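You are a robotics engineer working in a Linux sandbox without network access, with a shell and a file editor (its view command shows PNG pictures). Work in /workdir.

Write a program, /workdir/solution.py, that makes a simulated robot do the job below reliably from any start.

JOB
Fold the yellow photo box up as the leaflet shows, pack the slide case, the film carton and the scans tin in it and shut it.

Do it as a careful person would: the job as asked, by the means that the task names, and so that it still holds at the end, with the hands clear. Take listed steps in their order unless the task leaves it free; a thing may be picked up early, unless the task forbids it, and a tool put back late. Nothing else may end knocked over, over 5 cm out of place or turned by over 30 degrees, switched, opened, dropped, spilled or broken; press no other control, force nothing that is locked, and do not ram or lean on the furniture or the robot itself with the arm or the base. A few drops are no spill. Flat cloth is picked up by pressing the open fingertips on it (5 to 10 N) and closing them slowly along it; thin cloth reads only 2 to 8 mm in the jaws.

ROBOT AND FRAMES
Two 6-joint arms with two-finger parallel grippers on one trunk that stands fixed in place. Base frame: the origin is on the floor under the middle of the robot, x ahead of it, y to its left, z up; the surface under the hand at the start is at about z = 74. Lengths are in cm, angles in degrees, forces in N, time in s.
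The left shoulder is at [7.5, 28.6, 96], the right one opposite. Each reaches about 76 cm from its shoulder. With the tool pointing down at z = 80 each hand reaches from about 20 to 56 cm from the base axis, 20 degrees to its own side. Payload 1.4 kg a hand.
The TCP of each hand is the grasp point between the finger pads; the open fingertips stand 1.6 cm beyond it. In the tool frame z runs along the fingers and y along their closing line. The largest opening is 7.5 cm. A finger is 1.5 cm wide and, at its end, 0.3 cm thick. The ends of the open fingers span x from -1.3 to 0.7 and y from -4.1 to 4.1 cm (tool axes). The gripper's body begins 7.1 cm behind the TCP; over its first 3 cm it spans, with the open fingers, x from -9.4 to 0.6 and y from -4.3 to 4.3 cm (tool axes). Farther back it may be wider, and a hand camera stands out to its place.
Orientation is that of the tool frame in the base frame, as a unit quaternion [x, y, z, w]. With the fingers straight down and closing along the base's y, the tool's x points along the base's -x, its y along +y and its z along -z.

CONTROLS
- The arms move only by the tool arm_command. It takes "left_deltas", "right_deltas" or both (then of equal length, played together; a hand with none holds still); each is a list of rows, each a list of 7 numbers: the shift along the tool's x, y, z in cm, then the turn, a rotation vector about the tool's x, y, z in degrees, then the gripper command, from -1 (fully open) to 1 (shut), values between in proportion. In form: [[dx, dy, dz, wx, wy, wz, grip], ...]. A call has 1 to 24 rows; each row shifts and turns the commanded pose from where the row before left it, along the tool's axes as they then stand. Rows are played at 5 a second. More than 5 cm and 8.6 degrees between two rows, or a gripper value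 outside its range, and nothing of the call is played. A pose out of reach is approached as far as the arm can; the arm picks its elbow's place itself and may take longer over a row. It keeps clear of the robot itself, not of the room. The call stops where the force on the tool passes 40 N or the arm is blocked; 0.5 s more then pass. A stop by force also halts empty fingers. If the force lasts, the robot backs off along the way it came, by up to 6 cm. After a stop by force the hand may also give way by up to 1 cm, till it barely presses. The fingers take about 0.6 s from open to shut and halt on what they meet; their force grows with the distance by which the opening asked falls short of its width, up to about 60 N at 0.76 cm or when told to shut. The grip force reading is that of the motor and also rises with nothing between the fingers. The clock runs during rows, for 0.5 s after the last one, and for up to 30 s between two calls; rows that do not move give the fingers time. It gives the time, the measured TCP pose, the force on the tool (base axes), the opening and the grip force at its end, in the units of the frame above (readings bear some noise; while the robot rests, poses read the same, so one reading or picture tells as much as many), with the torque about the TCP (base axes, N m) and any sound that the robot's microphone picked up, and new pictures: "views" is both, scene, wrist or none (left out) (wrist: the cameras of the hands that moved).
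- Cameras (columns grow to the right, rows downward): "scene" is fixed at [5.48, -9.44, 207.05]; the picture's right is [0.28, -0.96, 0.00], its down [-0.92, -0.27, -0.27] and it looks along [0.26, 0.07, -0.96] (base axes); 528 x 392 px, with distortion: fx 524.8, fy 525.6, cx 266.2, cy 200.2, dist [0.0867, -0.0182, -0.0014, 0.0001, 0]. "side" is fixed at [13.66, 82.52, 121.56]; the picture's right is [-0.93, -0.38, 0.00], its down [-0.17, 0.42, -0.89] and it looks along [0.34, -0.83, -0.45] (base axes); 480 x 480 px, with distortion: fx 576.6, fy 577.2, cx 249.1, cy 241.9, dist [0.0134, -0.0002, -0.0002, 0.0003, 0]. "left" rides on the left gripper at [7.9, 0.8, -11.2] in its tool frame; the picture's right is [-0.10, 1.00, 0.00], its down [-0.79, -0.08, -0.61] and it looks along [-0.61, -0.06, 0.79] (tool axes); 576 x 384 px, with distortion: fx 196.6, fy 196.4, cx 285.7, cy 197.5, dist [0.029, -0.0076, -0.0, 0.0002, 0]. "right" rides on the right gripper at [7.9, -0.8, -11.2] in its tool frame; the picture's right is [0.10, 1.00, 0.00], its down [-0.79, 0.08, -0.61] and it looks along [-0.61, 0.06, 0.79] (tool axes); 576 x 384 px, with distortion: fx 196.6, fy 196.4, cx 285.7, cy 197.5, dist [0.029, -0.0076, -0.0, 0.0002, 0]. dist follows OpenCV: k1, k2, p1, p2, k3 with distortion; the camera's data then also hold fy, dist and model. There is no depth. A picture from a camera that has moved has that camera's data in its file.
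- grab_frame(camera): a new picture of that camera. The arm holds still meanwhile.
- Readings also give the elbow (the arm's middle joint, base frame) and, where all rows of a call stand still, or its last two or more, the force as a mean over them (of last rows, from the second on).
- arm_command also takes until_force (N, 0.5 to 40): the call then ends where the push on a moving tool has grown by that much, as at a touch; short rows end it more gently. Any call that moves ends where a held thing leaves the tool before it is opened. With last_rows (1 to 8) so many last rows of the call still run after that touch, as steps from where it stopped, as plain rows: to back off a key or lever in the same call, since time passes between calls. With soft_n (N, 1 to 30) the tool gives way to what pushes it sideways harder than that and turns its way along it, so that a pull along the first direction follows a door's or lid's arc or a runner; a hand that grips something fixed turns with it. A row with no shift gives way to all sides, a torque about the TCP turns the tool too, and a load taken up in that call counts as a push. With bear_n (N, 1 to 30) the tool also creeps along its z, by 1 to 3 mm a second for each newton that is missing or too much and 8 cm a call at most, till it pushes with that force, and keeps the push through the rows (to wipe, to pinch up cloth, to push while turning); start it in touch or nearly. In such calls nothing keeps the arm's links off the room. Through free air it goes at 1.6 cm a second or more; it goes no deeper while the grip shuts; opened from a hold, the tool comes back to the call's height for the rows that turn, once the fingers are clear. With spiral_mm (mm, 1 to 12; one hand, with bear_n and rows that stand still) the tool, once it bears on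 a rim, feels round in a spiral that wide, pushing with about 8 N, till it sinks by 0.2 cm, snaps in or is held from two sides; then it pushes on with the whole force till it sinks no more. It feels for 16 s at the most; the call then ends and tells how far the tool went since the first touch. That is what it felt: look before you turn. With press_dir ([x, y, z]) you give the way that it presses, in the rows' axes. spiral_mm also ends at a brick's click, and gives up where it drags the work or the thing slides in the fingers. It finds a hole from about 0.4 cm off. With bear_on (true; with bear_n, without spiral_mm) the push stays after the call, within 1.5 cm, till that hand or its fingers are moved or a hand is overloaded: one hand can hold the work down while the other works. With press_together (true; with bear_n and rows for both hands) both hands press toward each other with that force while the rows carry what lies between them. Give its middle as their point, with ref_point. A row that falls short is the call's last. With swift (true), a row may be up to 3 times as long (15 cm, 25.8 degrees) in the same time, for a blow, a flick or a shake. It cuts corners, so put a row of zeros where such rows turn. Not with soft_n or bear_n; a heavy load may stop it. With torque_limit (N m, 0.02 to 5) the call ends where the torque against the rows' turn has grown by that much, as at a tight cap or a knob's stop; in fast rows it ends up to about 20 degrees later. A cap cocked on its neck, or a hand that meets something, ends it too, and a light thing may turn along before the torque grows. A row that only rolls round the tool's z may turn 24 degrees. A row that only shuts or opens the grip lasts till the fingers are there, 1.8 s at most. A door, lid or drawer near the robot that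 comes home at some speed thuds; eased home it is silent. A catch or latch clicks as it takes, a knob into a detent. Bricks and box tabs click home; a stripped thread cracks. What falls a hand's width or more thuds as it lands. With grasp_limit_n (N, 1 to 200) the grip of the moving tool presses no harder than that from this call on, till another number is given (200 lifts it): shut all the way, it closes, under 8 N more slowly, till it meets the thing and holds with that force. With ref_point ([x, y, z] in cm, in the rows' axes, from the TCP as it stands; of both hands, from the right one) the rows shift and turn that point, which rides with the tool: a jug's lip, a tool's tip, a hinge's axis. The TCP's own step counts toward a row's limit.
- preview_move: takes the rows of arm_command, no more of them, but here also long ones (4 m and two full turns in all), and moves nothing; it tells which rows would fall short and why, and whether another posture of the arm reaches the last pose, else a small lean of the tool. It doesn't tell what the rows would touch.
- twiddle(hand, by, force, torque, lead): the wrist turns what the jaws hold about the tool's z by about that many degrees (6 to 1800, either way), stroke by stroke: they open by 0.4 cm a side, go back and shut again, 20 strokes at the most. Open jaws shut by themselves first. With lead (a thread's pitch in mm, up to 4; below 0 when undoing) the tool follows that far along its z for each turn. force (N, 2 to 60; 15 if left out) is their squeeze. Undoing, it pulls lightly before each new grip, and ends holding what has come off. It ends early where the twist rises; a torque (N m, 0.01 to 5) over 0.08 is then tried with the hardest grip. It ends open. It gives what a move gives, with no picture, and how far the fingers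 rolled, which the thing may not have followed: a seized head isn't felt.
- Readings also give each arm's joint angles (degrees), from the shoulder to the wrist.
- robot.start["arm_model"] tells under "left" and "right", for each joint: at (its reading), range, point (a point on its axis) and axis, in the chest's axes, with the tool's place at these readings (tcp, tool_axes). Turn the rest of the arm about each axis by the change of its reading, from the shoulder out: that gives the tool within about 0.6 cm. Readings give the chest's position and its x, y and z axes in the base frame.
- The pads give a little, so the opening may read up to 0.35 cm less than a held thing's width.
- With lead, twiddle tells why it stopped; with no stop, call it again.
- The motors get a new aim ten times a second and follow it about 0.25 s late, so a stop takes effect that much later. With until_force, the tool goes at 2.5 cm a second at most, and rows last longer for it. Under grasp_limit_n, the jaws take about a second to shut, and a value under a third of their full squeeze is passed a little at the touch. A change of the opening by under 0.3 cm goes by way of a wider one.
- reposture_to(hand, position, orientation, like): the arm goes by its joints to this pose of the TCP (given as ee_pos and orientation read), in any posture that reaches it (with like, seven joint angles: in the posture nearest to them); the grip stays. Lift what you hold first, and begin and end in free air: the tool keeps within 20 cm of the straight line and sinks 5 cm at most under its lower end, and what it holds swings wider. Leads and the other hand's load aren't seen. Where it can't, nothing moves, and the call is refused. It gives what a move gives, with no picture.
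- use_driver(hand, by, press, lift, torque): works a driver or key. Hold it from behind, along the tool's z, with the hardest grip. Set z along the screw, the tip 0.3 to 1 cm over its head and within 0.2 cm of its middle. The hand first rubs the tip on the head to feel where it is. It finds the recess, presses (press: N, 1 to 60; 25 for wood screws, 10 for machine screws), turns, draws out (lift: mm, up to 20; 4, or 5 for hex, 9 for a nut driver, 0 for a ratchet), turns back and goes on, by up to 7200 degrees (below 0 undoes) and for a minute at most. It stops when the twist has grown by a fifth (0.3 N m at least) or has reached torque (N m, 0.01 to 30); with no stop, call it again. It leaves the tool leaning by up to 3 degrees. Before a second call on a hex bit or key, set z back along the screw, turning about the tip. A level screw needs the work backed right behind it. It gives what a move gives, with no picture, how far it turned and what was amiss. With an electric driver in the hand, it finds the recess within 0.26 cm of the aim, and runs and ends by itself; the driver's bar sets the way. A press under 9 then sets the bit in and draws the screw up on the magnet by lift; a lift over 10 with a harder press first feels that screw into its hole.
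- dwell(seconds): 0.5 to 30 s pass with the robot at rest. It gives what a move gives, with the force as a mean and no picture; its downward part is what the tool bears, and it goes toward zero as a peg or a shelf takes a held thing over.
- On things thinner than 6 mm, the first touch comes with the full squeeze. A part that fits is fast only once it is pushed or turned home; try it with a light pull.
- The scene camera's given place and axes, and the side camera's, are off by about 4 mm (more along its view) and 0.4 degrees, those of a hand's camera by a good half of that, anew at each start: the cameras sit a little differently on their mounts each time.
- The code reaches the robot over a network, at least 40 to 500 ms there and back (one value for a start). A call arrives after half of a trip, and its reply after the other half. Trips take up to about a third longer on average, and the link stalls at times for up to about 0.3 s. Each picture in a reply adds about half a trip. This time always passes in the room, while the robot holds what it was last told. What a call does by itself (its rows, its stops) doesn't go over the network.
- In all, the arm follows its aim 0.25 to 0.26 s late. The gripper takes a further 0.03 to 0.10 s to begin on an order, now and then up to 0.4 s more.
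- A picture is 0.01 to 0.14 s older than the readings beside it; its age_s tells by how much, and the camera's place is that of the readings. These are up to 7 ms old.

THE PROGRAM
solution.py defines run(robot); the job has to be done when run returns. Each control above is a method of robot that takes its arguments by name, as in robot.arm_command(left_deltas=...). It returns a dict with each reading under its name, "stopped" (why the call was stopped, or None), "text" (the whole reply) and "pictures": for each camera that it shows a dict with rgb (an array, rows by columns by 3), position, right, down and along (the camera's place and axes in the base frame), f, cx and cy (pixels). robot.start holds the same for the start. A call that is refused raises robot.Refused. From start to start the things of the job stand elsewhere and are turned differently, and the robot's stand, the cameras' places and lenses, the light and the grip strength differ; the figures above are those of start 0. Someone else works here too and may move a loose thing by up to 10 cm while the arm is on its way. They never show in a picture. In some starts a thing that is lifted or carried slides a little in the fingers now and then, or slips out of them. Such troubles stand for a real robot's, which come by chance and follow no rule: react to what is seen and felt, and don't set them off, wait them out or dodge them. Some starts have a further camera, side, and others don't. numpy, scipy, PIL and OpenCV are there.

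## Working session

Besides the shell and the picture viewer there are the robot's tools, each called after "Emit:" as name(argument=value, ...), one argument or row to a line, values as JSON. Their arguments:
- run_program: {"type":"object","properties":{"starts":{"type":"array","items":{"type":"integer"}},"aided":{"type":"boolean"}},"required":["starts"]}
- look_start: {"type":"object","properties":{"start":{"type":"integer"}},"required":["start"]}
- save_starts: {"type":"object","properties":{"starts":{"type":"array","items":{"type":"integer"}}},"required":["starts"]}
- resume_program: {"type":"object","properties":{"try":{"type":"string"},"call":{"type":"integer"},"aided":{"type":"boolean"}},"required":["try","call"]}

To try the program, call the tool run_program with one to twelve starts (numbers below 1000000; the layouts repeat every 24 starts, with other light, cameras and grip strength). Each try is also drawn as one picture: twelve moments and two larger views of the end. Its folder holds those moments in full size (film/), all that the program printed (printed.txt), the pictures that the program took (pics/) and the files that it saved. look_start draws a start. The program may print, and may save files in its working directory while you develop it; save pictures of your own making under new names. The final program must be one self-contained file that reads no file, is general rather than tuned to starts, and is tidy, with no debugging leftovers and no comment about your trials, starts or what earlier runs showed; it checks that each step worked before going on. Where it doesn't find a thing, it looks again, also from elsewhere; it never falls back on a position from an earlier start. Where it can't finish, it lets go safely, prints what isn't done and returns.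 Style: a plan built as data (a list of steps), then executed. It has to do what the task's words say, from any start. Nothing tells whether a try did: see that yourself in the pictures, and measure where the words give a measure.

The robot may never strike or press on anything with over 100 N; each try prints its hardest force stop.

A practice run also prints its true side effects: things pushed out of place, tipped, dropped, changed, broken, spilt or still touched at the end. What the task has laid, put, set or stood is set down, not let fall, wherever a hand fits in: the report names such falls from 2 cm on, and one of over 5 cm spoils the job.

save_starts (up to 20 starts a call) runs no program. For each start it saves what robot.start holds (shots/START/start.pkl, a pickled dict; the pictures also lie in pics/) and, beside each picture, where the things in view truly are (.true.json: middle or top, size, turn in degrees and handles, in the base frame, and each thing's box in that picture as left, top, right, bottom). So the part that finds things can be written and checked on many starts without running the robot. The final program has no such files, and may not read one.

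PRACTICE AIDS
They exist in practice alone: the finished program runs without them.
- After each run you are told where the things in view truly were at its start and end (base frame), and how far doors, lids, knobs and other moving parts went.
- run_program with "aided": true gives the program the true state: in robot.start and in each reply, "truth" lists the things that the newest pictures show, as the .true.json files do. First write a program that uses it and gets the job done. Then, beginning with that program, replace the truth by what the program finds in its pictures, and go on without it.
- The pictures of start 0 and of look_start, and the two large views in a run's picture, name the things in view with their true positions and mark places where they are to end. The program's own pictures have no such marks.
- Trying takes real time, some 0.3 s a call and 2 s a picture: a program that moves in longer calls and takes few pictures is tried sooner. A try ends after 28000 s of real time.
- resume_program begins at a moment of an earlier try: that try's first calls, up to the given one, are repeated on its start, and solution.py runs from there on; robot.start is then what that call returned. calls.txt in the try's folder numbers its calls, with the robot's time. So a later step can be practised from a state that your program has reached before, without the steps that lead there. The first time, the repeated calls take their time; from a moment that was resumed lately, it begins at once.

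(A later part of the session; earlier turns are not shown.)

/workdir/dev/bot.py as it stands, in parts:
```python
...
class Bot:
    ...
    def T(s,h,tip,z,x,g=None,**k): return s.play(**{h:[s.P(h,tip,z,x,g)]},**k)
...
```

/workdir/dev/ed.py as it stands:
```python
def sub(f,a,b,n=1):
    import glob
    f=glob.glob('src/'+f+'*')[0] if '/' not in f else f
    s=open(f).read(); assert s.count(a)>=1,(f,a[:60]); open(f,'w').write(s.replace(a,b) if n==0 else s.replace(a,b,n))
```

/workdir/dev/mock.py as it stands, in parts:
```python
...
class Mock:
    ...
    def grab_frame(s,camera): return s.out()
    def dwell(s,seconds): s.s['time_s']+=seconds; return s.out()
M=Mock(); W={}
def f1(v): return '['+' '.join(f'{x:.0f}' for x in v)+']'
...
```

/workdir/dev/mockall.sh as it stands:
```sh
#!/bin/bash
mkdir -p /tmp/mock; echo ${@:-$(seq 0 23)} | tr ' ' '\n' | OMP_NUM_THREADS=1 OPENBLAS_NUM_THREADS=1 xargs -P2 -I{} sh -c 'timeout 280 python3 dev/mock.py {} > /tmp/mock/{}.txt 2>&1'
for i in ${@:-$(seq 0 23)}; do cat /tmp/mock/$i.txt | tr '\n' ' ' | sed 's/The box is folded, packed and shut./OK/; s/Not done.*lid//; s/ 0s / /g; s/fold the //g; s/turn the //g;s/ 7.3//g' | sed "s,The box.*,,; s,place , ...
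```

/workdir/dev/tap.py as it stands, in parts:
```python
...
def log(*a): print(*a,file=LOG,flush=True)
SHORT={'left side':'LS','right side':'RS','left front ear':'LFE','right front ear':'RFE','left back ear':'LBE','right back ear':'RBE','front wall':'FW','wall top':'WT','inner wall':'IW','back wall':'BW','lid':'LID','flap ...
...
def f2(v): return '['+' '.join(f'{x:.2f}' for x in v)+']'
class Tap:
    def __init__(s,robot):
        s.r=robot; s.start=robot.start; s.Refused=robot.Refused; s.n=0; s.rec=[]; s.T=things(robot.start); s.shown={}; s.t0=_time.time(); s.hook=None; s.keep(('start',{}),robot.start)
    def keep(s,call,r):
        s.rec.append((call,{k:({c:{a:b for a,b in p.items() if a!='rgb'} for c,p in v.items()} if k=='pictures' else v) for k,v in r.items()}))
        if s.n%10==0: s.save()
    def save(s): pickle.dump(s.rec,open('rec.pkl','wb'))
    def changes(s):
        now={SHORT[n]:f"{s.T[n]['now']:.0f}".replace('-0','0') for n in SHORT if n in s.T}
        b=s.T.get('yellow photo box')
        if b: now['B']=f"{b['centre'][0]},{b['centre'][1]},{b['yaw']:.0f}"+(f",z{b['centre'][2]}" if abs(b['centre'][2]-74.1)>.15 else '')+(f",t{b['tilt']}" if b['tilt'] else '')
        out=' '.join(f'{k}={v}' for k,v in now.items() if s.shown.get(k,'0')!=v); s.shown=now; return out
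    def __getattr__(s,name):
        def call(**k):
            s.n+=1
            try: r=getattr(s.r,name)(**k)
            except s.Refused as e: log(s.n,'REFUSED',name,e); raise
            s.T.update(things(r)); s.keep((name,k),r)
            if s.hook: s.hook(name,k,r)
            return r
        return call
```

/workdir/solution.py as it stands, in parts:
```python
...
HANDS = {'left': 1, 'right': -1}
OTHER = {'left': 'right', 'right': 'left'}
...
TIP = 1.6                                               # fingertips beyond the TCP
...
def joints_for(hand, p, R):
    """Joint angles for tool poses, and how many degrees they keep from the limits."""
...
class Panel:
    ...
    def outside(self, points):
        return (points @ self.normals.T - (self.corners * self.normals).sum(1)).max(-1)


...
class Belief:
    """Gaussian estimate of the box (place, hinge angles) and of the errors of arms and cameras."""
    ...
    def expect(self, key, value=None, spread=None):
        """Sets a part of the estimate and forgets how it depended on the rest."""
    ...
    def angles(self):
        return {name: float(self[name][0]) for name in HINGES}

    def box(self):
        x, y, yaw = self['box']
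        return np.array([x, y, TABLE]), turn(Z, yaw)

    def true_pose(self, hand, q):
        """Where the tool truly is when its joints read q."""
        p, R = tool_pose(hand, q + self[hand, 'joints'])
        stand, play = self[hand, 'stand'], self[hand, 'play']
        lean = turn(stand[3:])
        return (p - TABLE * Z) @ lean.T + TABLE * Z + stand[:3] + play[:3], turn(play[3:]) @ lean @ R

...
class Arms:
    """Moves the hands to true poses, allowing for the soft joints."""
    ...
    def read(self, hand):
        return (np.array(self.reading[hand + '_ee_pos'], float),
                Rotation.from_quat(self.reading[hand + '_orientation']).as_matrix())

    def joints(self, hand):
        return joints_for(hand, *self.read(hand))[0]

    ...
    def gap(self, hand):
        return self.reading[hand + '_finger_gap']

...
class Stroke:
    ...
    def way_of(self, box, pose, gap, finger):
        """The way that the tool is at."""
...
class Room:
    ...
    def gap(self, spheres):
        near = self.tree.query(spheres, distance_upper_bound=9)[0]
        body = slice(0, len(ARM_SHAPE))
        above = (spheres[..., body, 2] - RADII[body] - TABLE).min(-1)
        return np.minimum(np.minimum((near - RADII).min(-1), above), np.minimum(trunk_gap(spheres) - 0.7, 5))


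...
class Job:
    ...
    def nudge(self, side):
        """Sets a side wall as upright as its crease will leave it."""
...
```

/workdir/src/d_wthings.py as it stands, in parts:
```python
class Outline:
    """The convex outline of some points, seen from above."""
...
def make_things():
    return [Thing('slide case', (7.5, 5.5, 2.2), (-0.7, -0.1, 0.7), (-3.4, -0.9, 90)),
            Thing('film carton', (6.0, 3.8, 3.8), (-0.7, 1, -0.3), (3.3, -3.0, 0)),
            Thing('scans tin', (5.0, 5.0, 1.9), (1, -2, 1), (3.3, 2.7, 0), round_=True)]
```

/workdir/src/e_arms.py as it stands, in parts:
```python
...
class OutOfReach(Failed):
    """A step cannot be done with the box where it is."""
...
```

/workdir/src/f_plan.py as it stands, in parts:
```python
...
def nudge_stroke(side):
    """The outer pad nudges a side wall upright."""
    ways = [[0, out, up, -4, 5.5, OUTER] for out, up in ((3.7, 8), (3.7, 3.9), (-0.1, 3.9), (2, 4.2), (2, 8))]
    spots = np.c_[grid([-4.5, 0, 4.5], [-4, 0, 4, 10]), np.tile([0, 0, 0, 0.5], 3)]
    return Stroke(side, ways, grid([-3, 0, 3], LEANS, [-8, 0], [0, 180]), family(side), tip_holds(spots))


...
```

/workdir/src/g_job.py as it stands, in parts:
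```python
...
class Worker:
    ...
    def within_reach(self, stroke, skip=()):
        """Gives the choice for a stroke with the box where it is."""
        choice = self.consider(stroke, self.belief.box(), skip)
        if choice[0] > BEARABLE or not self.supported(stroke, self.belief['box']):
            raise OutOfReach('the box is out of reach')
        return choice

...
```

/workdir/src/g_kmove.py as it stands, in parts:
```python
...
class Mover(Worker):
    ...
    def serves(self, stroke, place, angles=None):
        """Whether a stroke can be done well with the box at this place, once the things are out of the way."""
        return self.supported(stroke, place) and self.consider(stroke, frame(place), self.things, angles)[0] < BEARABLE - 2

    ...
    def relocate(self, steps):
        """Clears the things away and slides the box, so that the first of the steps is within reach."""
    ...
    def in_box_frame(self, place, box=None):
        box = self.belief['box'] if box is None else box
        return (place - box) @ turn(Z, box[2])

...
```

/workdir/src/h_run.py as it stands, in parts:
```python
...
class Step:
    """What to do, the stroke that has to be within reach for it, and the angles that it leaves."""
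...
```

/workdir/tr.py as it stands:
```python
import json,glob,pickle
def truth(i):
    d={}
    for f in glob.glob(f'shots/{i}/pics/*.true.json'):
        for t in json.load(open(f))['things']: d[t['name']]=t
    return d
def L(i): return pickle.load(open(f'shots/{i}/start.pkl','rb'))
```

```bash
cd /workdir && python3 - <<'E'
import sys; sys.path.insert(0,'dev')
from ed import sub
sub('e_arms','''    """A step cannot be done with the box where it is."""
''','''    """A stroke cannot be done with the box where it is."""

    def __init__(self, stroke):
        super().__init__('the box is out of reach')
        self.stroke = stroke
''')
sub('g_job',"raise OutOfReach('the box is out of reach')","raise OutOfReach(stroke)")
sub('g_lfold','''        self.within_reach(stroke)
        for side in ('left side', 'right side'):
            self.nudge(side)
''','')
sub('h_run','''        Step('roll the inner''','''        *[Step(f'set the {side} upright', Job.nudge, (side,), nudge_stroke(side), {}) for side in ('left side', 'right side')],
        Step('roll the inner''')
sub('h_run','''    reach = True
    for attempt in range(7):
        try:
            if not reach:
                reach = True
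                job.relocate(steps)
            return steps[0].action(job, *steps[0].args)
        except OutOfReach as error:
            reach, trouble = False, error
''','''    step, trouble = steps[0], None
    for _ in range(7):
        try:
            if isinstance(trouble, OutOfReach):
                job.relocate([Step(step.words, step.action, step.args, trouble.stroke, step.leaves), *steps[1:]])
            return step.action(job, *step.args)
        except OutOfReach as error:
            trouble = error
''')
sub('g_kmove','''    def serves(self, stroke, place, angles=None):''','''    def serves(self, stroke, place, angles=None, limit=BEARABLE - 2):''')
sub('g_kmove',"self.things, angles)[0] < BEARABLE - 2","self.things, angles)[0] < limit")
sub('g_kmove',"            while passable and run < len(steps) and gains[run, i] and self.serves(steps[run].stroke, PLACES[i], states[run]):\n","            while (passable and run < len(steps) and gains[run, i]\n                   and self.serves(steps[run].stroke, PLACES[i], states[run], BEARABLE - (4.5 if run else 2))):\n")
E
cat > dev/aid.py <<'E'
# ======== development hooks
import traceback,sys,base64,zlib
STATE=None; AID=False; STOP=None; VERB=True
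def tplace(t): return np.array([*t['centre'][:2],t['yaw']])
def restore(tap):
    S=[pickle.loads(zlib.decompress(base64.b64decode(v))) for v in STATE]
    cam=lambda st:0
    st=min(S,key=lambda st:abs(st.get('t',0)-tap.start.get('time_s',0))); tap.n=st['n']; tap.T={**st['T'],**tap.T}
    job=Job.__new__(Job); job.__dict__.update(st['job']); job.robot=tap; job.belief=Belief.__new__(Belief); job.belief.__dict__.update(st['belief'])
    job.arms=Arms.__new__(Arms); job.arms.__dict__.update(st['arms'],robot=tap,belief=job.belief,reading=tap.start if 'left_ee_pos' in tap.start else tap.dwell(seconds=.5))
    job.things=make_things()
    for t in job.things: t.place,t.packed=st['things'][t.name]
    job.table=Outline.__new__(Outline); job.table.sides=st['table']
    return job,st['left']
def dump(job,left):
    st=dict(belief=job.belief.__dict__,arms={k:v for k,v in job.arms.__dict__.items() if k not in('robot','belief','reading')},job={k:v for k,v in job.__dict__.items() if k not in('robot','belief','arms','things','stroke','table')},
            things={t.name:(t.place,t.packed) for t in job.things},table=job.table.sides,T=job.robot.T,n=job.robot.n,left=left,t=job.arms.reading['time_s'])
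    open(f'state_{job.robot.n}_{left[0].replace(" ","_") if left else "end"}.pkl','wb').write(pickle.dumps(st)); job.robot.save()
def attach(tap,job):
    job.stroke=None
    def hook(name,k,r):
        B=job.belief
        if 'left_ee_pos' not in r or (name=='reposture_to' and not r['stopped']): return
        mv=[x for x in HANDS if x+'_deltas' in k]; mv=[x for x in mv if len(mv)==1 or np.any(np.array(k[x+'_deltas'])[:,:6])] or mv; h=k.get('hand') or (mv[0] if mv else job.stroke.hand if job.stroke and job.stroke.hand else 'left'); p,R=B.box()
        def at(h): return B.true_pose(h,joints_for(h,np.array(r[h+'_ee_pos']),Rotation.from_quat(r[h+'_orientation']).as_matrix())[0])
        P,Q=at(h); g=r[h+'_finger_gap']; F=np.array(r[h+'_contact_force'])@R; s=job.stroke
        if s is not None and s.hand==h and s.stance is not None: a=s.way_of((p,R),(P,Q),g,-1); b=s.way_of((p,R),(P,Q),g,1); txt=f'a{a[0]:.1f} I{f1(a[1:3])}'+(f' O{f1(b[1:3])}' if g>.3 else '')+f' r{a[3]:.0f} F{f0(F@s.axes)}'
        else: txt=f1((P+Q@[0,0,TIP]-p)@R)+' F'+f0(F)
        txt=h[0]+' '+txt+f' g{g:.1f}'
        if job.arms.leaning: o=OTHER[h]; P,Q=at(o); txt+=' / '+f1((P+Q@[0,0,TIP]-p)@R)+f0(np.array(r[o+'_contact_force'])@R)
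        extra=[l for l in r['text'].split('\n') if not l.startswith(('left_','right_','time_s','chest','left joints','right joints','stops so far')) and 'as much as was asked' not in l]
        if extra and ('bear_n' not in k or r['stopped']): txt+=' !'+' | '.join(extra)[:110]
        log(tap.n,txt,tap.changes())
    tap.hook=hook
def f0(v): return '['+' '.join(f'{x:.0f}' for x in v)+']'
def wrap(K,n,pre=None,post=None):
    f=getattr(K,n)
    def g(s,*a,**k):
        t=_time.process_time(); x=pre(s,*a) if pre else None
        r=f(s,*a,**k)
        if post: post(s,r,x if x is not None else _time.process_time()-t,*a)
        return r
    setattr(K,n,g)
def _pre_look(s,name,*hs):
    B=s.belief; pickle.dump((B.__dict__,hs,{h:(s.arms.joints(h),s.arms.gap(h)) for h in HANDS},name),open(f'prior_{s.robot.n+1}.pkl','wb')); return B['box'].copy(),B.angles()
def _post_look(s,v,x,name,*hs):
    B=s.belief; T=s.robot.T; a=B.angles(); b0,a0=x; b=T.get('yellow photo box')
    log(s.robot.n,'look',name,'moved',f1(B['box']-b0),*(['err',f1(B['box']-tplace(b))] if b else []),sum(v[0] for v in B.seen.values()),*[f"{SHORT[n]}:{a0[n]:.0f}>{a[n]:.0f}"+(f"({T[n]['now']:.0f})" if n in T else '') for n in a if (n in T and abs(a[n]-T[n]['now'])>4.5) or abs(a[n]-a0[n])>4],s.robot.changes())
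    if AID:
        for n in a:
            if n in T: B.expect(n,T[n]['now'],1)
def _things(s): return ' '.join(t.name[:2]+(f1(t.place) if t.place is not None else '?')+(f"e{f1((t.place-tplace(s.robot.T[t.name])+[0,0,90])%[1e3,1e3,180]-[0,0,90] if 0 else np.r_[t.place[:2]-tplace(s.robot.T[t.name])[:2],(t.place[2]-s.robot.T[t.name]['yaw']+90)%180-90])}" if t.place is not None and t.name in s.robot.T else '') for t in s.things if t.packed is None)
wrap(Worker,'look',_pre_look,_post_look)
wrap(Worker,'view',lambda s,name:pickle.dump((s.belief.__dict__,{h:(s.arms.joints(h),s.arms.gap(h)) for h in HANDS},name,[(t.place,t.packed) for t in s.things]),open(f'view_{s.robot.n+1}.pkl','wb')))
wrap(Worker,'come_over',lambda s,k:(setattr(s,'stroke',k),log('  stance',k.hand,k.stance,s.holding or ''))[0])
wrap(Worker,'within_reach',post=lambda s,r,t,*a:log('  cost %.1f %.1fs'%(r[0],t)))
wrap(Worker,'search',post=lambda s,r,t,*a:log('* things',_things(s)))
wrap(Worker,'survey',post=lambda s,r,t:log('* box',f1(s.belief['box']),'leaflet',f1(s.leaflet),'edge',[int(next((x for x in range(10,60) if s.table.outside(np.array([x,y]))<0),0)) for y in (-25,0,25)],'%.0fs'%t))
wrap(Worker,'recover',lambda s:(log('* RECOVER',repr(sys.exc_info()[1])),setattr(s,'stroke',None))[0])
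wrap(Belief,'decide',post=lambda s,r,t,*a:log('* decide',r,*[f'{SHORT[n]}={s[n][0]:.0f}' for n in a[1][0]],getattr(s,'merits','')))
wrap(Mover,'find_place',post=lambda s,r,t,*a:log('* place',f0(r),'%.0fs'%t))
wrap(Mover,'carry',post=lambda s,r,t,*a:log('* carried',f1(s.belief['box'])))
wrap(Mover,'drag',lambda s,*a:(log('* drag',f1(a[1])),setattr(s,'stroke',None))[0])
wrap(Mover,'spot',post=lambda s,r,t,*a:log('* spot',_things(s) if a[1].packed is None else ''))
wrap(Mover,'plan_transfer',lambda s,*a:setattr(s,'stroke',None),lambda s,r,t,th,tg,c,fl:log('* pack' if fl else '* aside',th.name,r[0],r[0] and f1(s.in_box_frame(r[2]) if fl else r[2]),r[3],r[0] and 'tilt %.0f skew %.0f'%(np.degrees(np.arccos(-r[1][1][2,2])),r[1][2])))
class Halt(Exception): pass
_co=carry_out
def carry_out(job,steps):
    job.stroke=None; dump(job,[s.words for s in steps]); T=job.robot.T
    log('==',steps[0].words,'call',job.robot.n,'t=%.0f'%job.arms.reading['time_s'],*[f"{SHORT[n]}={T[n]['now']:.0f}" for n in SHORT if n in T and abs(T[n]['now'])>3 and VERB])
    if STOP and STOP in steps[0].words: raise Halt()
    _co(job,steps)
_run,_Job=run,Job
def run(robot):
    global Job,make_plan
    tap=Tap(robot)
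    if STATE:
        job,left=restore(tap); job.survey=lambda:None; mp=make_plan
        def make_plan(j): P={s.words:s for s in mp(j)}; return [P[w] for w in left if w in P]
    else: job=_Job(tap)
    attach(tap,job)
    class Job(_Job):
        def __new__(c,r): return job
    try: _run(tap)
    except Halt: pass
    except Exception: log('* CRASH',traceback.format_exc()[-900:]); print('CRASH')
    finally:
        job.__dict__.pop('survey',None); T=tap.T; log('== END call',tap.n,'t=%.0f'%job.arms.reading['time_s'],*[f"{SHORT[n]}={T[n]['now']:.0f}" for n in SHORT if n in T]); tap.grab_frame(camera='scene'); tap.save()
E
sed -i 's/job.survey=lambda:None; mp=make_plan/_Job.survey=lambda s:None; mp=make_plan/' dev/aid.py
python3 - <<'E'
import re
s=open('dev/tap.py').read(); i=s.index('class Tap'); 
s=s.replace("        out=' '.join(f'{k}={v}'","        for n in ('slide case','film carton','scans tin'):\n            t=s.T.get(n)\n            if t: now[n[:2]]=','.join(f'{v:.1f}' for v in t['centre'])+f\",{t['yaw']:.0f}\"+(f\",t{t['tilt']}\" if t['tilt'] else '')\n        out=' '.join(f'{k}={v}'")
open('dev/tap.py','w').write(s)
E
echo "" > dev/x0.py
cat > mk.sh <<'E'
#!/bin/bash
# mk.sh 'PYTHON LINE' [RUN CALL]...  (RUN CALL: embed the state saved at that call, for resume_program)
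cat src/[a-h]_*.py dev/tap.py dev/aid.py > solution.py
x=$1; shift
if [ -n "$1" ]; then python3 - "$@" >> solution.py <<'EOP'
import glob,base64,zlib,sys
a=sys.argv[1:]
print('STATE=%r'%[base64.b64encode(zlib.compress(open(glob.glob(f'runs/{r}*/state_{c}_*.pkl')[0],'rb').read())) for r,c in zip(a[::2],a[1::2])])
EOP
fi
if [ -f "$x" ]; then cat $x; else echo "$x"; fi >> solution.py
python3 -m py_compile solution.py; rm -rf __pycache__
E
cat > sm.sh <<'E'
#!/bin/bash
# sm.sh RUN : summary lines of a run
d=$(ls -d runs/*$1*|tail -1); grep -E '^(==|\*)|!' $d/log.txt | sed -E 's/^(== .* t=[0-9]+) .*/\1/; s/ call / /; s/ (fold|turn) the / /' | cut -c1-${W:-170} | awk '/^==/{printf "%s%s",(p?" ":""),$0;p=1;next}{if(p)print "";p=0;print}END{print ""}'; tail -n 2 $d/printed.txt | cut -c1-200
E
chmod +x sm.sh; W=300 dev/mockall.sh 5 7 13 2
# harness smoke test on the mock
./mk.sh ''; python3 - <<'E' 2>&1 | tail -12 | cut -c1-200
import sys,os
sys.argv=['x','12']
s=open('dev/mock.py').read().split("def wrap(K")[0]
sol=open('solution.py').read(); core,dev=sol.split('# ======== development tap')
exec(s); st['truth']=list(TR.values()); M.s['truth']=st['truth']; Belief.seen={}
os.makedirs('/tmp/dry',exist_ok=True); os.chdir('/tmp/dry'); exec('#'+dev); run(M); os.system("grep -E '^(\*|== END)' log.txt | tail -9")
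E
```

```text
#5 [41 11 -24] <left front ear in [38 6 0] 20s Aslr[30 -40] c Pslr Pfir Pscr OK calls 383 sim 781 cpu 36 

#7 [45 19 -4] <right side up [43 18 -5] Aslr[36 -26] Afil[38 -16] DRAG box [-2 -1 -0] c[43 18 -4] <left side up [38 6 0] 19s Afir[46 -28] Ascr[56 -26] c Pslr Pfir Pscr OK calls sim 861 cpu 32 

#13 [36 14 22] <right side up [32 6 15] 22s Afir[38 -30] Ascr[48 -26] c <left back ear in [36 16 15] 40s c <left wing up [43 -20 20] Aslr[56 -36] Afir[44 -36] DRAG scans [-8 4 0] DRAG scans [-8 4 0] DRAG scans [8 -4 0] DRAG scans [-8 4 0] RECOVER Failed('the scans tin cannot be moved out of the way'

#2 [40 16 10] <right front ear in [36 8 0] 9s Aslr[56 -16] Afil[56 48] DRAG scans [5 -8 0] DRAG scans [5 -8 0] DRAG scans [5 -8 0] DRAG scans [-5 8 0] RECOVER Failed('the scans tin cannot be moved out of the way') <right front ear in [36 8 0] 10s c Pslr PfiN Afil[48 -14] Pfir Pscr OK calls 442 sim 9

<stdin>:6: SyntaxWarning: invalid escape sequence '\*'
#12 [41.0 11.7 -12.0] * pack film carton right [3.3 -1.8 0.0] 7.3 tilt 8 skew 0
* spot fi[46.0 -22.9 -20.0]e[0.0 0.0 0.0] sc[53.9 -10.2 -138.0]e[0.0 0.0 0.0]
* spot fi[38.8 6.2 0.0]e[-7.2 29.1 20.0] sc[53.9 -10.2 -138.0]e[0.0 0.0 0.0]
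* pack scans tin right [3.9 3.2 -30.0] 7.3 tilt 16 skew 0
* spot sc[53.9 -10.2 -138.0]e[0.0 0.0 0.0]
* spot sc[39.4 11.2 -30.0]e[-14.5 21.4 -72.0]
* decide 0 BW=88 LID=80 FLAP=93 
* decide 0 BW=88 LID=91 FLAP=88 
== END call 388 t=793 LS=-0 RS=-0 LFE=-0 RFE=-0 LBE=0 RBE=0 FW=-0 WT=-0 IW=-0 BW=-0 LW=0
The box is folded, packed and shut.
```

```bash
cd /workdir
./mk.sh ''
```

```text
(no output)
```

Emit:
run_program(
  starts=[21,12,0,13,2,4],
  aided=true,
)

```text
start 21: the program ran to its end; ended at 621 s after 364 calls; force stops 0; side effects: none; picture: runs/046_start21/film.png
truly, at the start (base frame, cm): yellow photo box middle [35.6, 9.2, 74.1], turned 19.0 degrees; slide case middle [28.1, -32.3, 75.1], turned -27.0 degrees; yellow photo box inside top [35.5, 9.4, 74.3], turned 19.0 degrees; film carton middle [49.0, -25.3, 75.9], turned -38.0 degrees; scans tin middle [33.6, -20.2, 74.9], turned 90.0 degrees; yellow photo box left side middle [24.9, 5.6, 74.1], turned to -0.0 degrees (shut 90.0, open 0.0); yellow photo box left front ear middle [28.2, -4.1, 74.1], turned to -0.0 degrees (shut 90.0, open 0.0); yellow photo box front wall middle [38.9, -0.5, 74.1], turned to -0.0 degrees (shut 90.0, open 0.0); yellow photo box left back ear middle [21.6, 15.3, 74.1], turned to 0.0 degrees (shut 90.0, open 0.0); yellow photo box wall top middle [39.9, -3.3, 74.1], turned to -0.0 degrees (shut 90.0, open 0.0); yellow photo box inner wall middle [40.9, -6.1, 74.1], turned to -0.0 degrees (shut 90.0, open 0.0); yellow photo box back wall middle [32.2, 19.0, 74.1], turned to -0.0 degrees (shut 90.0, open 0.0); yellow photo box right side middle [46.3, 12.9, 74.1], turned to -0.0 degrees (shut 90.0, open 0.0); yellow photo box right front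 ear middle [49.6, 3.2, 74.1], turned to -0.0 degrees (shut 90.0, open 0.0); yellow photo box left lid wing middle [19.3, 25.3, 74.1], turned to 0.0 degrees (shut 90.0, open 0.0); yellow photo box lid middle [29.1, 28.3, 74.1], turned to 0.0 degrees (shut 90.0, open 0.0)
truly, at the end (base frame, cm): yellow photo box middle [37.0, 0.6, 74.2], turned -1.0 degrees; slide case middle [28.1, -32.3, 75.1], turned -27.0 degrees; yellow photo box inside top [37.0, 0.8, 74.3], turned -1.0 degrees; film carton middle [49.0, -25.3, 75.9], turned -38.0 degrees; scans tin middle [33.6, -20.2, 74.9], turned 90.0 degrees; yellow photo box lid flap middle [37.7, 30.0, 74.2], turned to 0.0 degrees (shut 90.0, open 0.0); yellow photo box left lid wing middle [27.3, 21.3, 74.2], turned to 0.2 degrees (shut 90.0, open 0.0); yellow photo box lid middle [37.5, 20.7, 74.1], turned to 0.0 degrees (shut 90.0, open 0.0); yellow photo box right lid wing middle [47.7, 20.8, 74.2], turned to 0.2 degrees (shut 90.0, open 0.0); yellow photo box wall top middle [36.8, -10.3, 78.7], turned to 38.9 degrees (shut 90.0, open 0.0); yellow photo box left back ear middle [31.3, 7.9, 77.0], turned to 92.9 degrees (shut 90.0, open 0.0); yellow photo box inner wall middle [36.8, -7.8, 79.9], turned to 69.6 degrees (shut 90.0, open 0.0); yellow photo box back wall middle [37.3, 10.9, 74.2], turned to -0.0 degrees (shut 90.0, open 0.0); yellow photo box front wall middle [36.8, -8.7, 76.3], turned to 52.1 degrees (shut 90.0, open 0.0); yellow photo box left front ear middle [31.0, -6.7, 77.0], turned to 88.2 degrees (shut 90.0, open 0.0); yellow photo box right back ear middle [43.0, 8.1, 76.9], turned to 83.4 degrees (shut 90.0, open 0.0)
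truly, parts that move: yellow photo box left side turns from 90 (shut) to 0 (open) degrees: -0 at the start, -0 to 144.4 on the way, 86.5 at the end; yellow photo box left front ear turns from 90 (shut) to 0 (open) degrees: -0 at the start, -22.8 to 162.2 on the way, 88.2 at the end; yellow photo box front wall turns from 90 (shut) to 0 (open) degrees: -0 at the start, -0.3 to 90.5 on the way, 52.1 at the end; yellow photo box left back ear turns from 90 (shut) to 0 (open) degrees: 0 at the start, -22.8 to 168.9 on the way, 92.9 at the end; yellow photo box wall top turns from 90 (shut) to 0 (open) degrees: -0 at the start, -0.7 to 71.7 on the way, 38.9 at the end; yellow photo box inner wall turns from 90 (shut) to 0 (open) degrees: -0 at the start, -0 to 116.8 on the way, 69.6 at the end; yellow photo box back wall turns from 90 (shut) to 0 (open) degrees: -0 at the start, -0.2 to 2.8 on the way, -0 at the end; yellow photo box right side turns from 90 (shut) to 0 (open) degrees: -0 at the start, -0 to 147.6 on the way, 88.5 at the end
Stopped: the box is out of reach. Not done: roll the inner wall over the ears; press the tabs into their slots; fold the left wing up; fold the right wing up; fold the flap up; fold the back wall up; pack the slide case; pack the film carton; pack the scans tin; shut the lid

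start 12: the program ran to its end; ended at 1034 s after 552 calls; force stops 0; side effects: none; picture: runs/046_start12/film.png
truly, at the start (base frame, cm): yellow photo box middle [41.0, 11.7, 74.1], turned -12.0 degrees; slide case middle [27.7, -18.0, 75.1], turned 83.0 degrees; yellow photo box inside top [41.1, 11.9, 74.3], turned -12.0 degrees; film carton middle [46.0, -22.9, 75.9], turned -20.0 degrees; scans tin middle [53.9, -10.2, 74.9], turned -138.0 degrees; yellow photo box left front ear middle [27.8, 4.1, 74.1], turned to -0.0 degrees (shut 90.0, open 0.0); yellow photo box front wall middle [38.9, 1.6, 74.1], turned to -0.0 degrees (shut 90.0, open 0.0); yellow photo box left side middle [30.0, 14.1, 74.1], turned to -0.0 degrees (shut 90.0, open 0.0); yellow photo box wall top middle [38.3, -1.3, 74.1], turned to -0.0 degrees (shut 90.0, open 0.0); yellow photo box inner wall middle [37.6, -4.2, 74.1], turned to -0.0 degrees (shut 90.0, open 0.0); yellow photo box left back ear middle [32.1, 24.1, 74.1], turned to 0.0 degrees (shut 90.0, open 0.0); yellow photo box back wall middle [43.2, 21.8, 74.1], turned to -0.0 degrees (shut 90.0, open 0.0); yellow photo box right front ear middle [49.9, -0.6, 74.1], turned to -0.0 degrees (shut 90.0, open 0.0); yellow photo box right side middle [52.1, 9.4, 74.1], turned to -0.0 degrees (shut 90.0, open 0.0); yellow photo box right back ear middle [54.2, 19.4, 74.1], turned to 0.0 degrees (shut 90.0, open 0.0); yellow photo box left lid wing middle [35.3, 33.9, 74.1], turned to 0.0 degrees (shut 90.0, open 0.0)
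truly, at the end (base frame, cm): yellow photo box middle [36.5, -1.9, 74.1], turned 9.0 degrees; slide case middle [34.1, -3.4, 75.4], turned 99.0 degrees; yellow photo box inside top [36.5, -1.7, 74.3], turned 9.0 degrees; film carton middle [40.6, -4.0, 76.2], turned 16.0 degrees; scans tin middle [39.9, 1.1, 75.2], turned -163.0 degrees; yellow photo box lid flap middle [34.0, 13.9, 92.8], turned to 58.9 degrees (shut 90.0, open 0.0); yellow photo box lid middle [34.3, 12.3, 84.5], turned to 19.7 degrees (shut 90.0, open 0.0); yellow photo box left lid wing middle [25.9, 9.3, 85.6], turned to 75.6 degrees (shut 90.0, open 0.0); yellow photo box right lid wing middle [42.5, 11.8, 85.6], turned to 95.9 degrees (shut 90.0, open 0.0); yellow photo box left front ear middle [31.9, -10.0, 76.9], turned to 89.9 degrees (shut 90.0, open 0.0); yellow photo box wall top middle [37.6, -9.1, 79.5], turned to 81.2 degrees (shut 90.0, open 0.0); yellow photo box front wall middle [37.6, -9.4, 76.8], turned to 89.5 degrees (shut 90.0, open 0.0); yellow photo box inner wall middle [37.5, -8.7, 76.9], turned to 98.0 degrees (shut 90.0, open 0.0); yellow photo box back wall middle [35.0, 7.6, 76.1], turned to 46.0 degrees (shut 90.0, open 0.0); yellow photo box left back ear middle [29.7, 4.4, 76.9], turned to 92.3 degrees (shut 90.0, open 0.0); yellow photo box right front ear middle [43.3, -8.2, 76.9], turned to 89.6 degrees (shut 90.0, open 0.0)
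truly, parts that move: yellow photo box left front ear turns from 90 (shut) to 0 (open) degrees: -0 at the start, -27.7 to 172 on the way, 89.9 at the end; yellow photo box front wall turns from 90 (shut) to 0 (open) degrees: -0 at the start, -0.3 to 90.6 on the way, 89.5 at the end; yellow photo box left side turns from 90 (shut) to 0 (open) degrees: -0 at the start, -0 to 146.2 on the way, 88.7 at the end; yellow photo box wall top turns from 90 (shut) to 0 (open) degrees: -0 at the start, -0.1 to 81.3 on the way, 81.2 at the end; yellow photo box inner wall turns from 90 (shut) to 0 (open) degrees: -0 at the start, -0.1 to 108.3 on the way, 98 at the end; yellow photo box left back ear turns from 90 (shut) to 0 (open) degrees: 0 at the start, -27.7 to 169.7 on the way, 92.3 at the end; yellow photo box back wall turns from 90 (shut) to 0 (open) degrees: -0 at the start, -0.4 to 91.4 on the way, 46 at the end; yellow photo box right front ear turns from 90 (shut) to 0 (open) degrees: -0 at the start, -25.9 to 168.4 on the way, 89.6 at the end
The box is folded, packed and shut.

start 0: the program ran to its end; ended at 683 s after 396 calls; force stops 0; side effects: none; picture: runs/046_start0/film.png
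truly, at the start (base frame, cm): yellow photo box middle [33.5, 5.9, 74.1], turned -9.0 degrees; slide case middle [34.4, -20.0, 75.1], turned 19.0 degrees; yellow photo box inside top [33.5, 6.1, 74.3], turned -9.0 degrees; film carton middle [58.0, -15.9, 75.9], turned 160.0 degrees; scans tin middle [49.2, -23.4, 74.9], turned 42.0 degrees; yellow photo box left side middle [22.3, 7.8, 74.1], turned to -0.0 degrees (shut 90.0, open 0.0); yellow photo box left front ear middle [20.7, -2.3, 74.1], turned to -0.0 degrees (shut 90.0, open 0.0); yellow photo box front wall middle [31.8, -4.2, 74.1], turned to -0.0 degrees (shut 90.0, open 0.0); yellow photo box inner wall middle [30.9, -10.1, 74.1], turned to -0.0 degrees (shut 90.0, open 0.0); yellow photo box left back ear middle [24.0, 17.9, 74.1], turned to 0.0 degrees (shut 90.0, open 0.0); yellow photo box back wall middle [35.2, 16.1, 74.1], turned to -0.0 degrees (shut 90.0, open 0.0); yellow photo box wall top middle [31.3, -7.2, 74.1], turned to -0.0 degrees (shut 90.0, open 0.0); yellow photo box right side middle [44.7, 4.1, 74.1], turned to -0.0 degrees (shut 90.0, open 0.0); yellow photo box right front ear middle [43.0, -6.0, 74.1], turned to -0.0 degrees (shut 90.0, open 0.0); yellow photo box right back ear middle [46.3, 14.2, 74.1], turned to 0.0 degrees (shut 90.0, open 0.0); yellow photo box left lid wing middle [26.7, 27.8, 74.1], turned to 0.0 degrees (shut 90.0, open 0.0)
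truly, at the end (base frame, cm): yellow photo box middle [34.3, 7.8, 74.1], turned -15.0 degrees; slide case middle [33.5, -29.8, 75.1], turned 1.0 degrees; yellow photo box inside top [34.3, 7.9, 74.3], turned -15.0 degrees; film carton middle [58.0, -15.9, 75.9], turned 160.0 degrees; scans tin middle [49.2, -23.4, 74.9], turned 42.0 degrees; yellow photo box left lid wing middle [29.5, 30.1, 74.2], turned to 0.2 degrees (shut 90.0, open 0.0); yellow photo box lid flap middle [41.7, 36.3, 74.2], turned to 0.0 degrees (shut 90.0, open 0.0); yellow photo box lid middle [39.3, 27.3, 74.1], turned to -0.0 degrees (shut 90.0, open 0.0); yellow photo box left back ear middle [30.3, 16.3, 77.1], turned to 91.1 degrees (shut 90.0, open 0.0); yellow photo box back wall middle [36.9, 17.8, 74.1], turned to 0.0 degrees (shut 90.0, open 0.0); yellow photo box right lid wing middle [49.3, 25.0, 74.2], turned to 0.3 degrees (shut 90.0, open 0.0); yellow photo box left side middle [25.6, 10.0, 76.8], turned to 83.7 degrees (shut 90.0, open 0.0); yellow photo box right back ear middle [41.9, 13.7, 76.9], turned to 83.1 degrees (shut 90.0, open 0.0); yellow photo box wall top middle [31.5, -2.8, 78.7], turned to 34.1 degrees (shut 90.0, open 0.0)
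truly, parts that move: yellow photo box left side turns from 90 (shut) to 0 (open) degrees: -0 at the start, -0 to 142.6 on the way, 83.7 at the end; yellow photo box left front ear turns from 90 (shut) to 0 (open) degrees: -0 at the start, -12.7 to 172 on the way, 88.1 at the end; yellow photo box front wall turns from 90 (shut) to 0 (open) degrees: -0 at the start, -0.2 to 90.5 on the way, 52.2 at the end; yellow photo box inner wall turns from 90 (shut) to 0 (open) degrees: -0 at the start, -0.1 to 131.6 on the way, 73.7 at the end; yellow photo box left back ear turns from 90 (shut) to 0 (open) degrees: 0 at the start, -12.7 to 165.6 on the way, 91.1 at the end; yellow photo box back wall turns from 90 (shut) to 0 (open) degrees: -0 at the start, -0.5 to 3 on the way, 0 at the end; yellow photo box wall top turns from 90 (shut) to 0 (open) degrees: -0 at the start, -0.6 to 60.8 on the way, 34.1 at the end; yellow photo box right side turns from 90 (shut) to 0 (open) degrees: -0 at the start, -0 to 145.9 on the way, 87.5 at the end
Stopped: the inner wall sprang out again. Not done: roll the inner wall over the ears; press the tabs into their slots; fold the left wing up; fold the right wing up; fold the flap up; fold the back wall up; pack the slide case; pack the film carton; pack the scans tin; shut the lid

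start 13: the program ran to its end; ended at 903 s after 490 calls; force stops 3, the hardest at 49 N; side effects: none; picture: runs/046_start13/film.png
truly, at the start (base frame, cm): yellow photo box middle [35.6, 13.9, 74.1], turned 22.0 degrees; slide case middle [28.4, -26.3, 75.1], turned 32.0 degrees; yellow photo box inside top [35.5, 14.0, 74.3], turned 22.0 degrees; film carton middle [29.6, -11.9, 75.9], turned -66.0 degrees; scans tin middle [43.5, -14.7, 74.9], turned -135.0 degrees; yellow photo box left side middle [25.1, 9.5, 74.1], turned to -0.0 degrees (shut 90.0, open 0.0); yellow photo box left front ear middle [29.0, 0.1, 74.1], turned to -0.0 degrees (shut 90.0, open 0.0); yellow photo box front wall middle [39.5, 4.3, 74.1], turned to -0.0 degrees (shut 90.0, open 0.0); yellow photo box wall top middle [40.6, 1.5, 74.1], turned to -0.0 degrees (shut 90.0, open 0.0); yellow photo box inner wall middle [41.8, -1.2, 74.1], turned to -0.0 degrees (shut 90.0, open 0.0); yellow photo box left back ear middle [21.2, 19.0, 74.1], turned to 0.0 degrees (shut 90.0, open 0.0); yellow photo box back wall middle [31.6, 23.4, 74.1], turned to -0.0 degrees (shut 90.0, open 0.0); yellow photo box right side middle [46.0, 18.2, 74.1], turned to -0.0 degrees (shut 90.0, open 0.0); yellow photo box right front ear middle [49.9, 8.7, 74.1], turned to -0.0 degrees (shut 90.0, open 0.0); yellow photo box right back ear middle [42.1, 27.6, 74.1], turned to 0.0 degrees (shut 90.0, open 0.0); leaflet middle [62.3, 10.9, 87.3], turned -84.0 degrees
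truly, at the end (base frame, cm): yellow photo box middle [31.4, 3.6, 74.1], turned -4.0 degrees; slide case middle [28.9, 4.5, 75.4], turned 87.0 degrees; yellow photo box inside top [31.5, 3.8, 74.3], turned -4.0 degrees; film carton middle [34.8, 6.1, 76.2], turned -2.0 degrees; scans tin middle [35.6, 0.6, 75.2], turned 42.0 degrees; yellow photo box left back ear middle [26.2, 11.2, 76.8], turned to 90.0 degrees (shut 90.0, open 0.0); yellow photo box back wall middle [31.9, 11.3, 76.8], turned to 88.1 degrees (shut 90.0, open 0.0); yellow photo box right back ear middle [37.6, 10.6, 76.8], turned to 89.5 degrees (shut 90.0, open 0.0); yellow photo box wall top middle [31.0, -3.8, 79.5], turned to 87.2 degrees (shut 90.0, open 0.0); yellow photo box lid middle [31.5, 4.3, 79.1], turned to 94.5 degrees (shut 90.0, open 0.0); yellow photo box left lid wing middle [23.4, 4.5, 77.1], turned to 92.8 degrees (shut 90.0, open 0.0); yellow photo box front wall middle [31.0, -4.1, 76.8], turned to 89.5 degrees (shut 90.0, open 0.0); yellow photo box left side middle [22.8, 4.1, 76.8], turned to 89.7 degrees (shut 90.0, open 0.0); yellow photo box left front ear middle [25.3, -3.4, 76.8], turned to 89.6 degrees (shut 90.0, open 0.0); yellow photo box inner wall middle [31.0, -3.4, 76.9], turned to 92.0 degrees (shut 90.0, open 0.0)
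truly, parts that move: yellow photo box left side turns from 90 (shut) to 0 (open) degrees: -0 at the start, -0 to 142.1 on the way, 89.7 at the end; yellow photo box left front ear turns from 90 (shut) to 0 (open) degrees: -0 at the start, -16.3 to 171.9 on the way, 89.6 at the end; yellow photo box front wall turns from 90 (shut) to 0 (open) degrees: -0 at the start, -0.2 to 90.6 on the way, 89.5 at the end; yellow photo box wall top turns from 90 (shut) to 0 (open) degrees: -0 at the start, -0.5 to 93.6 on the way, 87.2 at the end; yellow photo box inner wall turns from 90 (shut) to 0 (open) degrees: -0 at the start, -0.1 to 110.5 on the way, 92 at the end; yellow photo box left back ear turns from 90 (shut) to 0 (open) degrees: 0 at the start, -16.2 to 164.8 on the way, 90 at the end; yellow photo box back wall turns from 90 (shut) to 0 (open) degrees: -0 at the start, -0.2 to 90.6 on the way, 88.1 at the end; yellow photo box right side turns from 90 (shut) to 0 (open) degrees: -0 at the start, -0 to 147.5 on the way, 89.7 at the end
The box is folded, packed and shut.

start 2: the program ran to its end; ended at 598 s after 372 calls; force stops 0; side effects: none; picture: runs/046_start2/film.png
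truly, at the start (base frame, cm): yellow photo box middle [39.6, 16.5, 74.1], turned 10.0 degrees; slide case middle [30.3, -11.8, 75.1], turned 111.0 degrees; yellow photo box inside top [39.6, 16.6, 74.3], turned 10.0 degrees; film carton middle [42.8, -9.3, 75.9], turned 8.0 degrees; scans tin middle [24.3, -2.4, 74.9], turned -4.0 degrees; yellow photo box left side middle [28.5, 14.5, 74.1], turned to -0.0 degrees (shut 90.0, open 0.0); yellow photo box back wall middle [37.8, 26.6, 74.1], turned to -0.0 degrees (shut 90.0, open 0.0); yellow photo box left back ear middle [26.7, 24.6, 74.1], turned to 0.0 degrees (shut 90.0, open 0.0); yellow photo box front wall middle [41.5, 6.3, 74.1], turned to -0.0 degrees (shut 90.0, open 0.0); yellow photo box left front ear middle [30.3, 4.4, 74.1], turned to -0.0 degrees (shut 90.0, open 0.0); yellow photo box right side middle [50.8, 18.5, 74.1], turned to -0.0 degrees (shut 90.0, open 0.0); yellow photo box wall top middle [42.0, 3.4, 74.1], turned to -0.0 degrees (shut 90.0, open 0.0); yellow photo box right back ear middle [48.9, 28.6, 74.1], turned to 0.0 degrees (shut 90.0, open 0.0); yellow photo box inner wall middle [42.5, 0.5, 74.1], turned to -0.0 degrees (shut 90.0, open 0.0); yellow photo box right front ear middle [52.6, 8.4, 74.1], turned to -0.0 degrees (shut 90.0, open 0.0); yellow photo box lid middle [36.1, 36.3, 74.1], turned to 0.0 degrees (shut 90.0, open 0.0)
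truly, at the end (base frame, cm): yellow photo box middle [38.9, 12.4, 74.1], turned 12.0 degrees; slide case middle [30.3, -11.8, 75.1], turned 111.0 degrees; yellow photo box inside top [38.9, 12.5, 74.3], turned 12.0 degrees; film carton middle [42.8, -9.3, 75.9], turned 8.0 degrees; scans tin middle [24.3, -2.4, 74.9], turned -4.0 degrees; yellow photo box lid flap middle [33.0, 41.2, 74.2], turned to 0.0 degrees (shut 90.0, open 0.0); yellow photo box left lid wing middle [24.8, 30.4, 74.2], turned to 0.6 degrees (shut 90.0, open 0.0); yellow photo box lid middle [34.9, 32.1, 74.1], turned to -0.0 degrees (shut 90.0, open 0.0); yellow photo box right lid wing middle [44.8, 34.5, 74.2], turned to 0.2 degrees (shut 90.0, open 0.0); yellow photo box left back ear middle [31.6, 18.4, 77.1], turned to 89.9 degrees (shut 90.0, open 0.0); yellow photo box back wall middle [36.8, 22.5, 74.1], turned to -0.0 degrees (shut 90.0, open 0.0); yellow photo box right back ear middle [43.1, 21.0, 76.9], turned to 83.9 degrees (shut 90.0, open 0.0); yellow photo box left side middle [30.2, 10.6, 76.8], turned to 84.2 degrees (shut 90.0, open 0.0); yellow photo box right side middle [47.5, 14.1, 76.8], turned to 88.2 degrees (shut 90.0, open 0.0); yellow photo box left front ear middle [34.5, 4.2, 77.1], turned to 94.1 degrees (shut 90.0, open 0.0)
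truly, parts that move: yellow photo box left side turns from 90 (shut) to 0 (open) degrees: -0 at the start, -0 to 142.8 on the way, 84.2 at the end; yellow photo box back wall turns from 90 (shut) to 0 (open) degrees: -0 at the start, -0 to 2 on the way, -0 at the end; yellow photo box left back ear turns from 90 (shut) to 0 (open) degrees: 0 at the start, -14.4 to 166.9 on the way, 89.9 at the end; yellow photo box front wall turns from 90 (shut) to 0 (open) degrees: -0 at the start, -0.2 to 90.5 on the way, 41.1 at the end; yellow photo box left front ear turns from 90 (shut) to 0 (open) degrees: -0 at the start, -14.5 to 172 on the way, 94.1 at the end; yellow photo box right side turns from 90 (shut) to 0 (open) degrees: -0 at the start, -0 to 147.4 on the way, 88.2 at the end; yellow photo box wall top turns from 90 (shut) to 0 (open) degrees: -0 at the start, -0.4 to 59.8 on the way, 32.4 at the end; yellow photo box right back ear turns from 90 (shut) to 0 (open) degrees: 0 at the start, -30.2 to 153 on the way, 83.9 at the end
Stopped: the tabs did not click. Not done: press the tabs into their slots; fold the left wing up; fold the right wing up; fold the flap up; fold the back wall up; pack the slide case; pack the film carton; pack the scans tin; shut the lid

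start 4: the program ran to its end; ended at 1197 s after 555 calls; force stops 0; side effects: scans tin was let fall 2 cm into its place; picture: runs/046_start4/film.png
truly, at the start (base frame, cm): yellow photo box middle [46.4, 6.8, 74.1], turned -10.0 degrees; slide case middle [43.4, -26.5, 75.1], turned -178.0 degrees; yellow photo box inside top [46.4, 7.0, 74.3], turned -10.0 degrees; film carton middle [68.9, -16.6, 75.9], turned 145.0 degrees; scans tin middle [48.6, -15.7, 74.9], turned 83.0 degrees; yellow photo box left side middle [35.3, 8.9, 74.1], turned to -0.0 degrees (shut 90.0, open 0.0); yellow photo box left front ear middle [33.4, -1.2, 74.1], turned to -0.0 degrees (shut 90.0, open 0.0); yellow photo box left back ear middle [37.1, 18.9, 74.1], turned to 0.0 degrees (shut 90.0, open 0.0); yellow photo box front wall middle [44.5, -3.3, 74.1], turned to -0.0 degrees (shut 90.0, open 0.0); yellow photo box inner wall middle [43.5, -9.2, 74.1], turned to -0.0 degrees (shut 90.0, open 0.0); yellow photo box wall top middle [44.0, -6.3, 74.1], turned to -0.0 degrees (shut 90.0, open 0.0); yellow photo box back wall middle [48.3, 17.0, 74.1], turned to -0.0 degrees (shut 90.0, open 0.0); yellow photo box left lid wing middle [40.0, 28.8, 74.1], turned to 0.0 degrees (shut 90.0, open 0.0); yellow photo box right front ear middle [55.7, -5.3, 74.1], turned to -0.0 degrees (shut 90.0, open 0.0); yellow photo box right side middle [57.5, 4.8, 74.1], turned to -0.0 degrees (shut 90.0, open 0.0); yellow photo box lid middle [50.0, 26.6, 74.1], turned to 0.0 degrees (shut 90.0, open 0.0)
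truly, at the end (base frame, cm): yellow photo box middle [46.2, -3.5, 74.1], turned -9.0 degrees; slide case middle [43.8, -1.7, 75.4], turned 83.0 degrees; yellow photo box inside top [46.2, -3.4, 74.3], turned -9.0 degrees; film carton middle [50.4, 1.0, 76.2], turned 172.0 degrees; scans tin middle [49.6, -7.3, 75.2], turned 132.0 degrees; yellow photo box left front ear middle [39.4, -10.0, 76.8], turned to 89.6 degrees (shut 90.0, open 0.0); yellow photo box wall top middle [45.1, -10.8, 79.5], turned to 87.3 degrees (shut 90.0, open 0.0); yellow photo box front wall middle [45.1, -11.1, 76.8], turned to 89.5 degrees (shut 90.0, open 0.0); yellow photo box inner wall middle [45.2, -10.4, 76.9], turned to 91.9 degrees (shut 90.0, open 0.0); yellow photo box lid flap middle [45.2, -10.0, 77.1], turned to 86.7 degrees (shut 90.0, open 0.0); yellow photo box right front ear middle [50.8, -11.7, 76.8], turned to 89.6 degrees (shut 90.0, open 0.0)
truly, parts that move: yellow photo box left side turns from 90 (shut) to 0 (open) degrees: -0 at the start, -0 to 144.2 on the way, 89.6 at the end; yellow photo box left front ear turns from 90 (shut) to 0 (open) degrees: -0 at the start, -22.3 to 170 on the way, 89.6 at the end; yellow photo box left back ear turns from 90 (shut) to 0 (open) degrees: 0 at the start, -22.2 to 166.9 on the way, 89.6 at the end; yellow photo box front wall turns from 90 (shut) to 0 (open) degrees: -0 at the start, -0.2 to 91.4 on the way, 89.5 at the end; yellow photo box inner wall turns from 90 (shut) to 0 (open) degrees: -0 at the start, -0 to 107.3 on the way, 91.9 at the end; yellow photo box wall top turns from 90 (shut) to 0 (open) degrees: -0 at the start, -0.6 to 94.6 on the way, 87.3 at the end; yellow photo box back wall turns from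 90 (shut) to 0 (open) degrees: -0 at the start, -0.5 to 90.5 on the way, 87.7 at the end; yellow photo box left lid wing turns from 90 (shut) to 0 (open) degrees: 0 at the start, 0 to 160 on the way, 91 at the end
Stopped: there is no place for the box where the arms can do that. Not done: shut the lid
```

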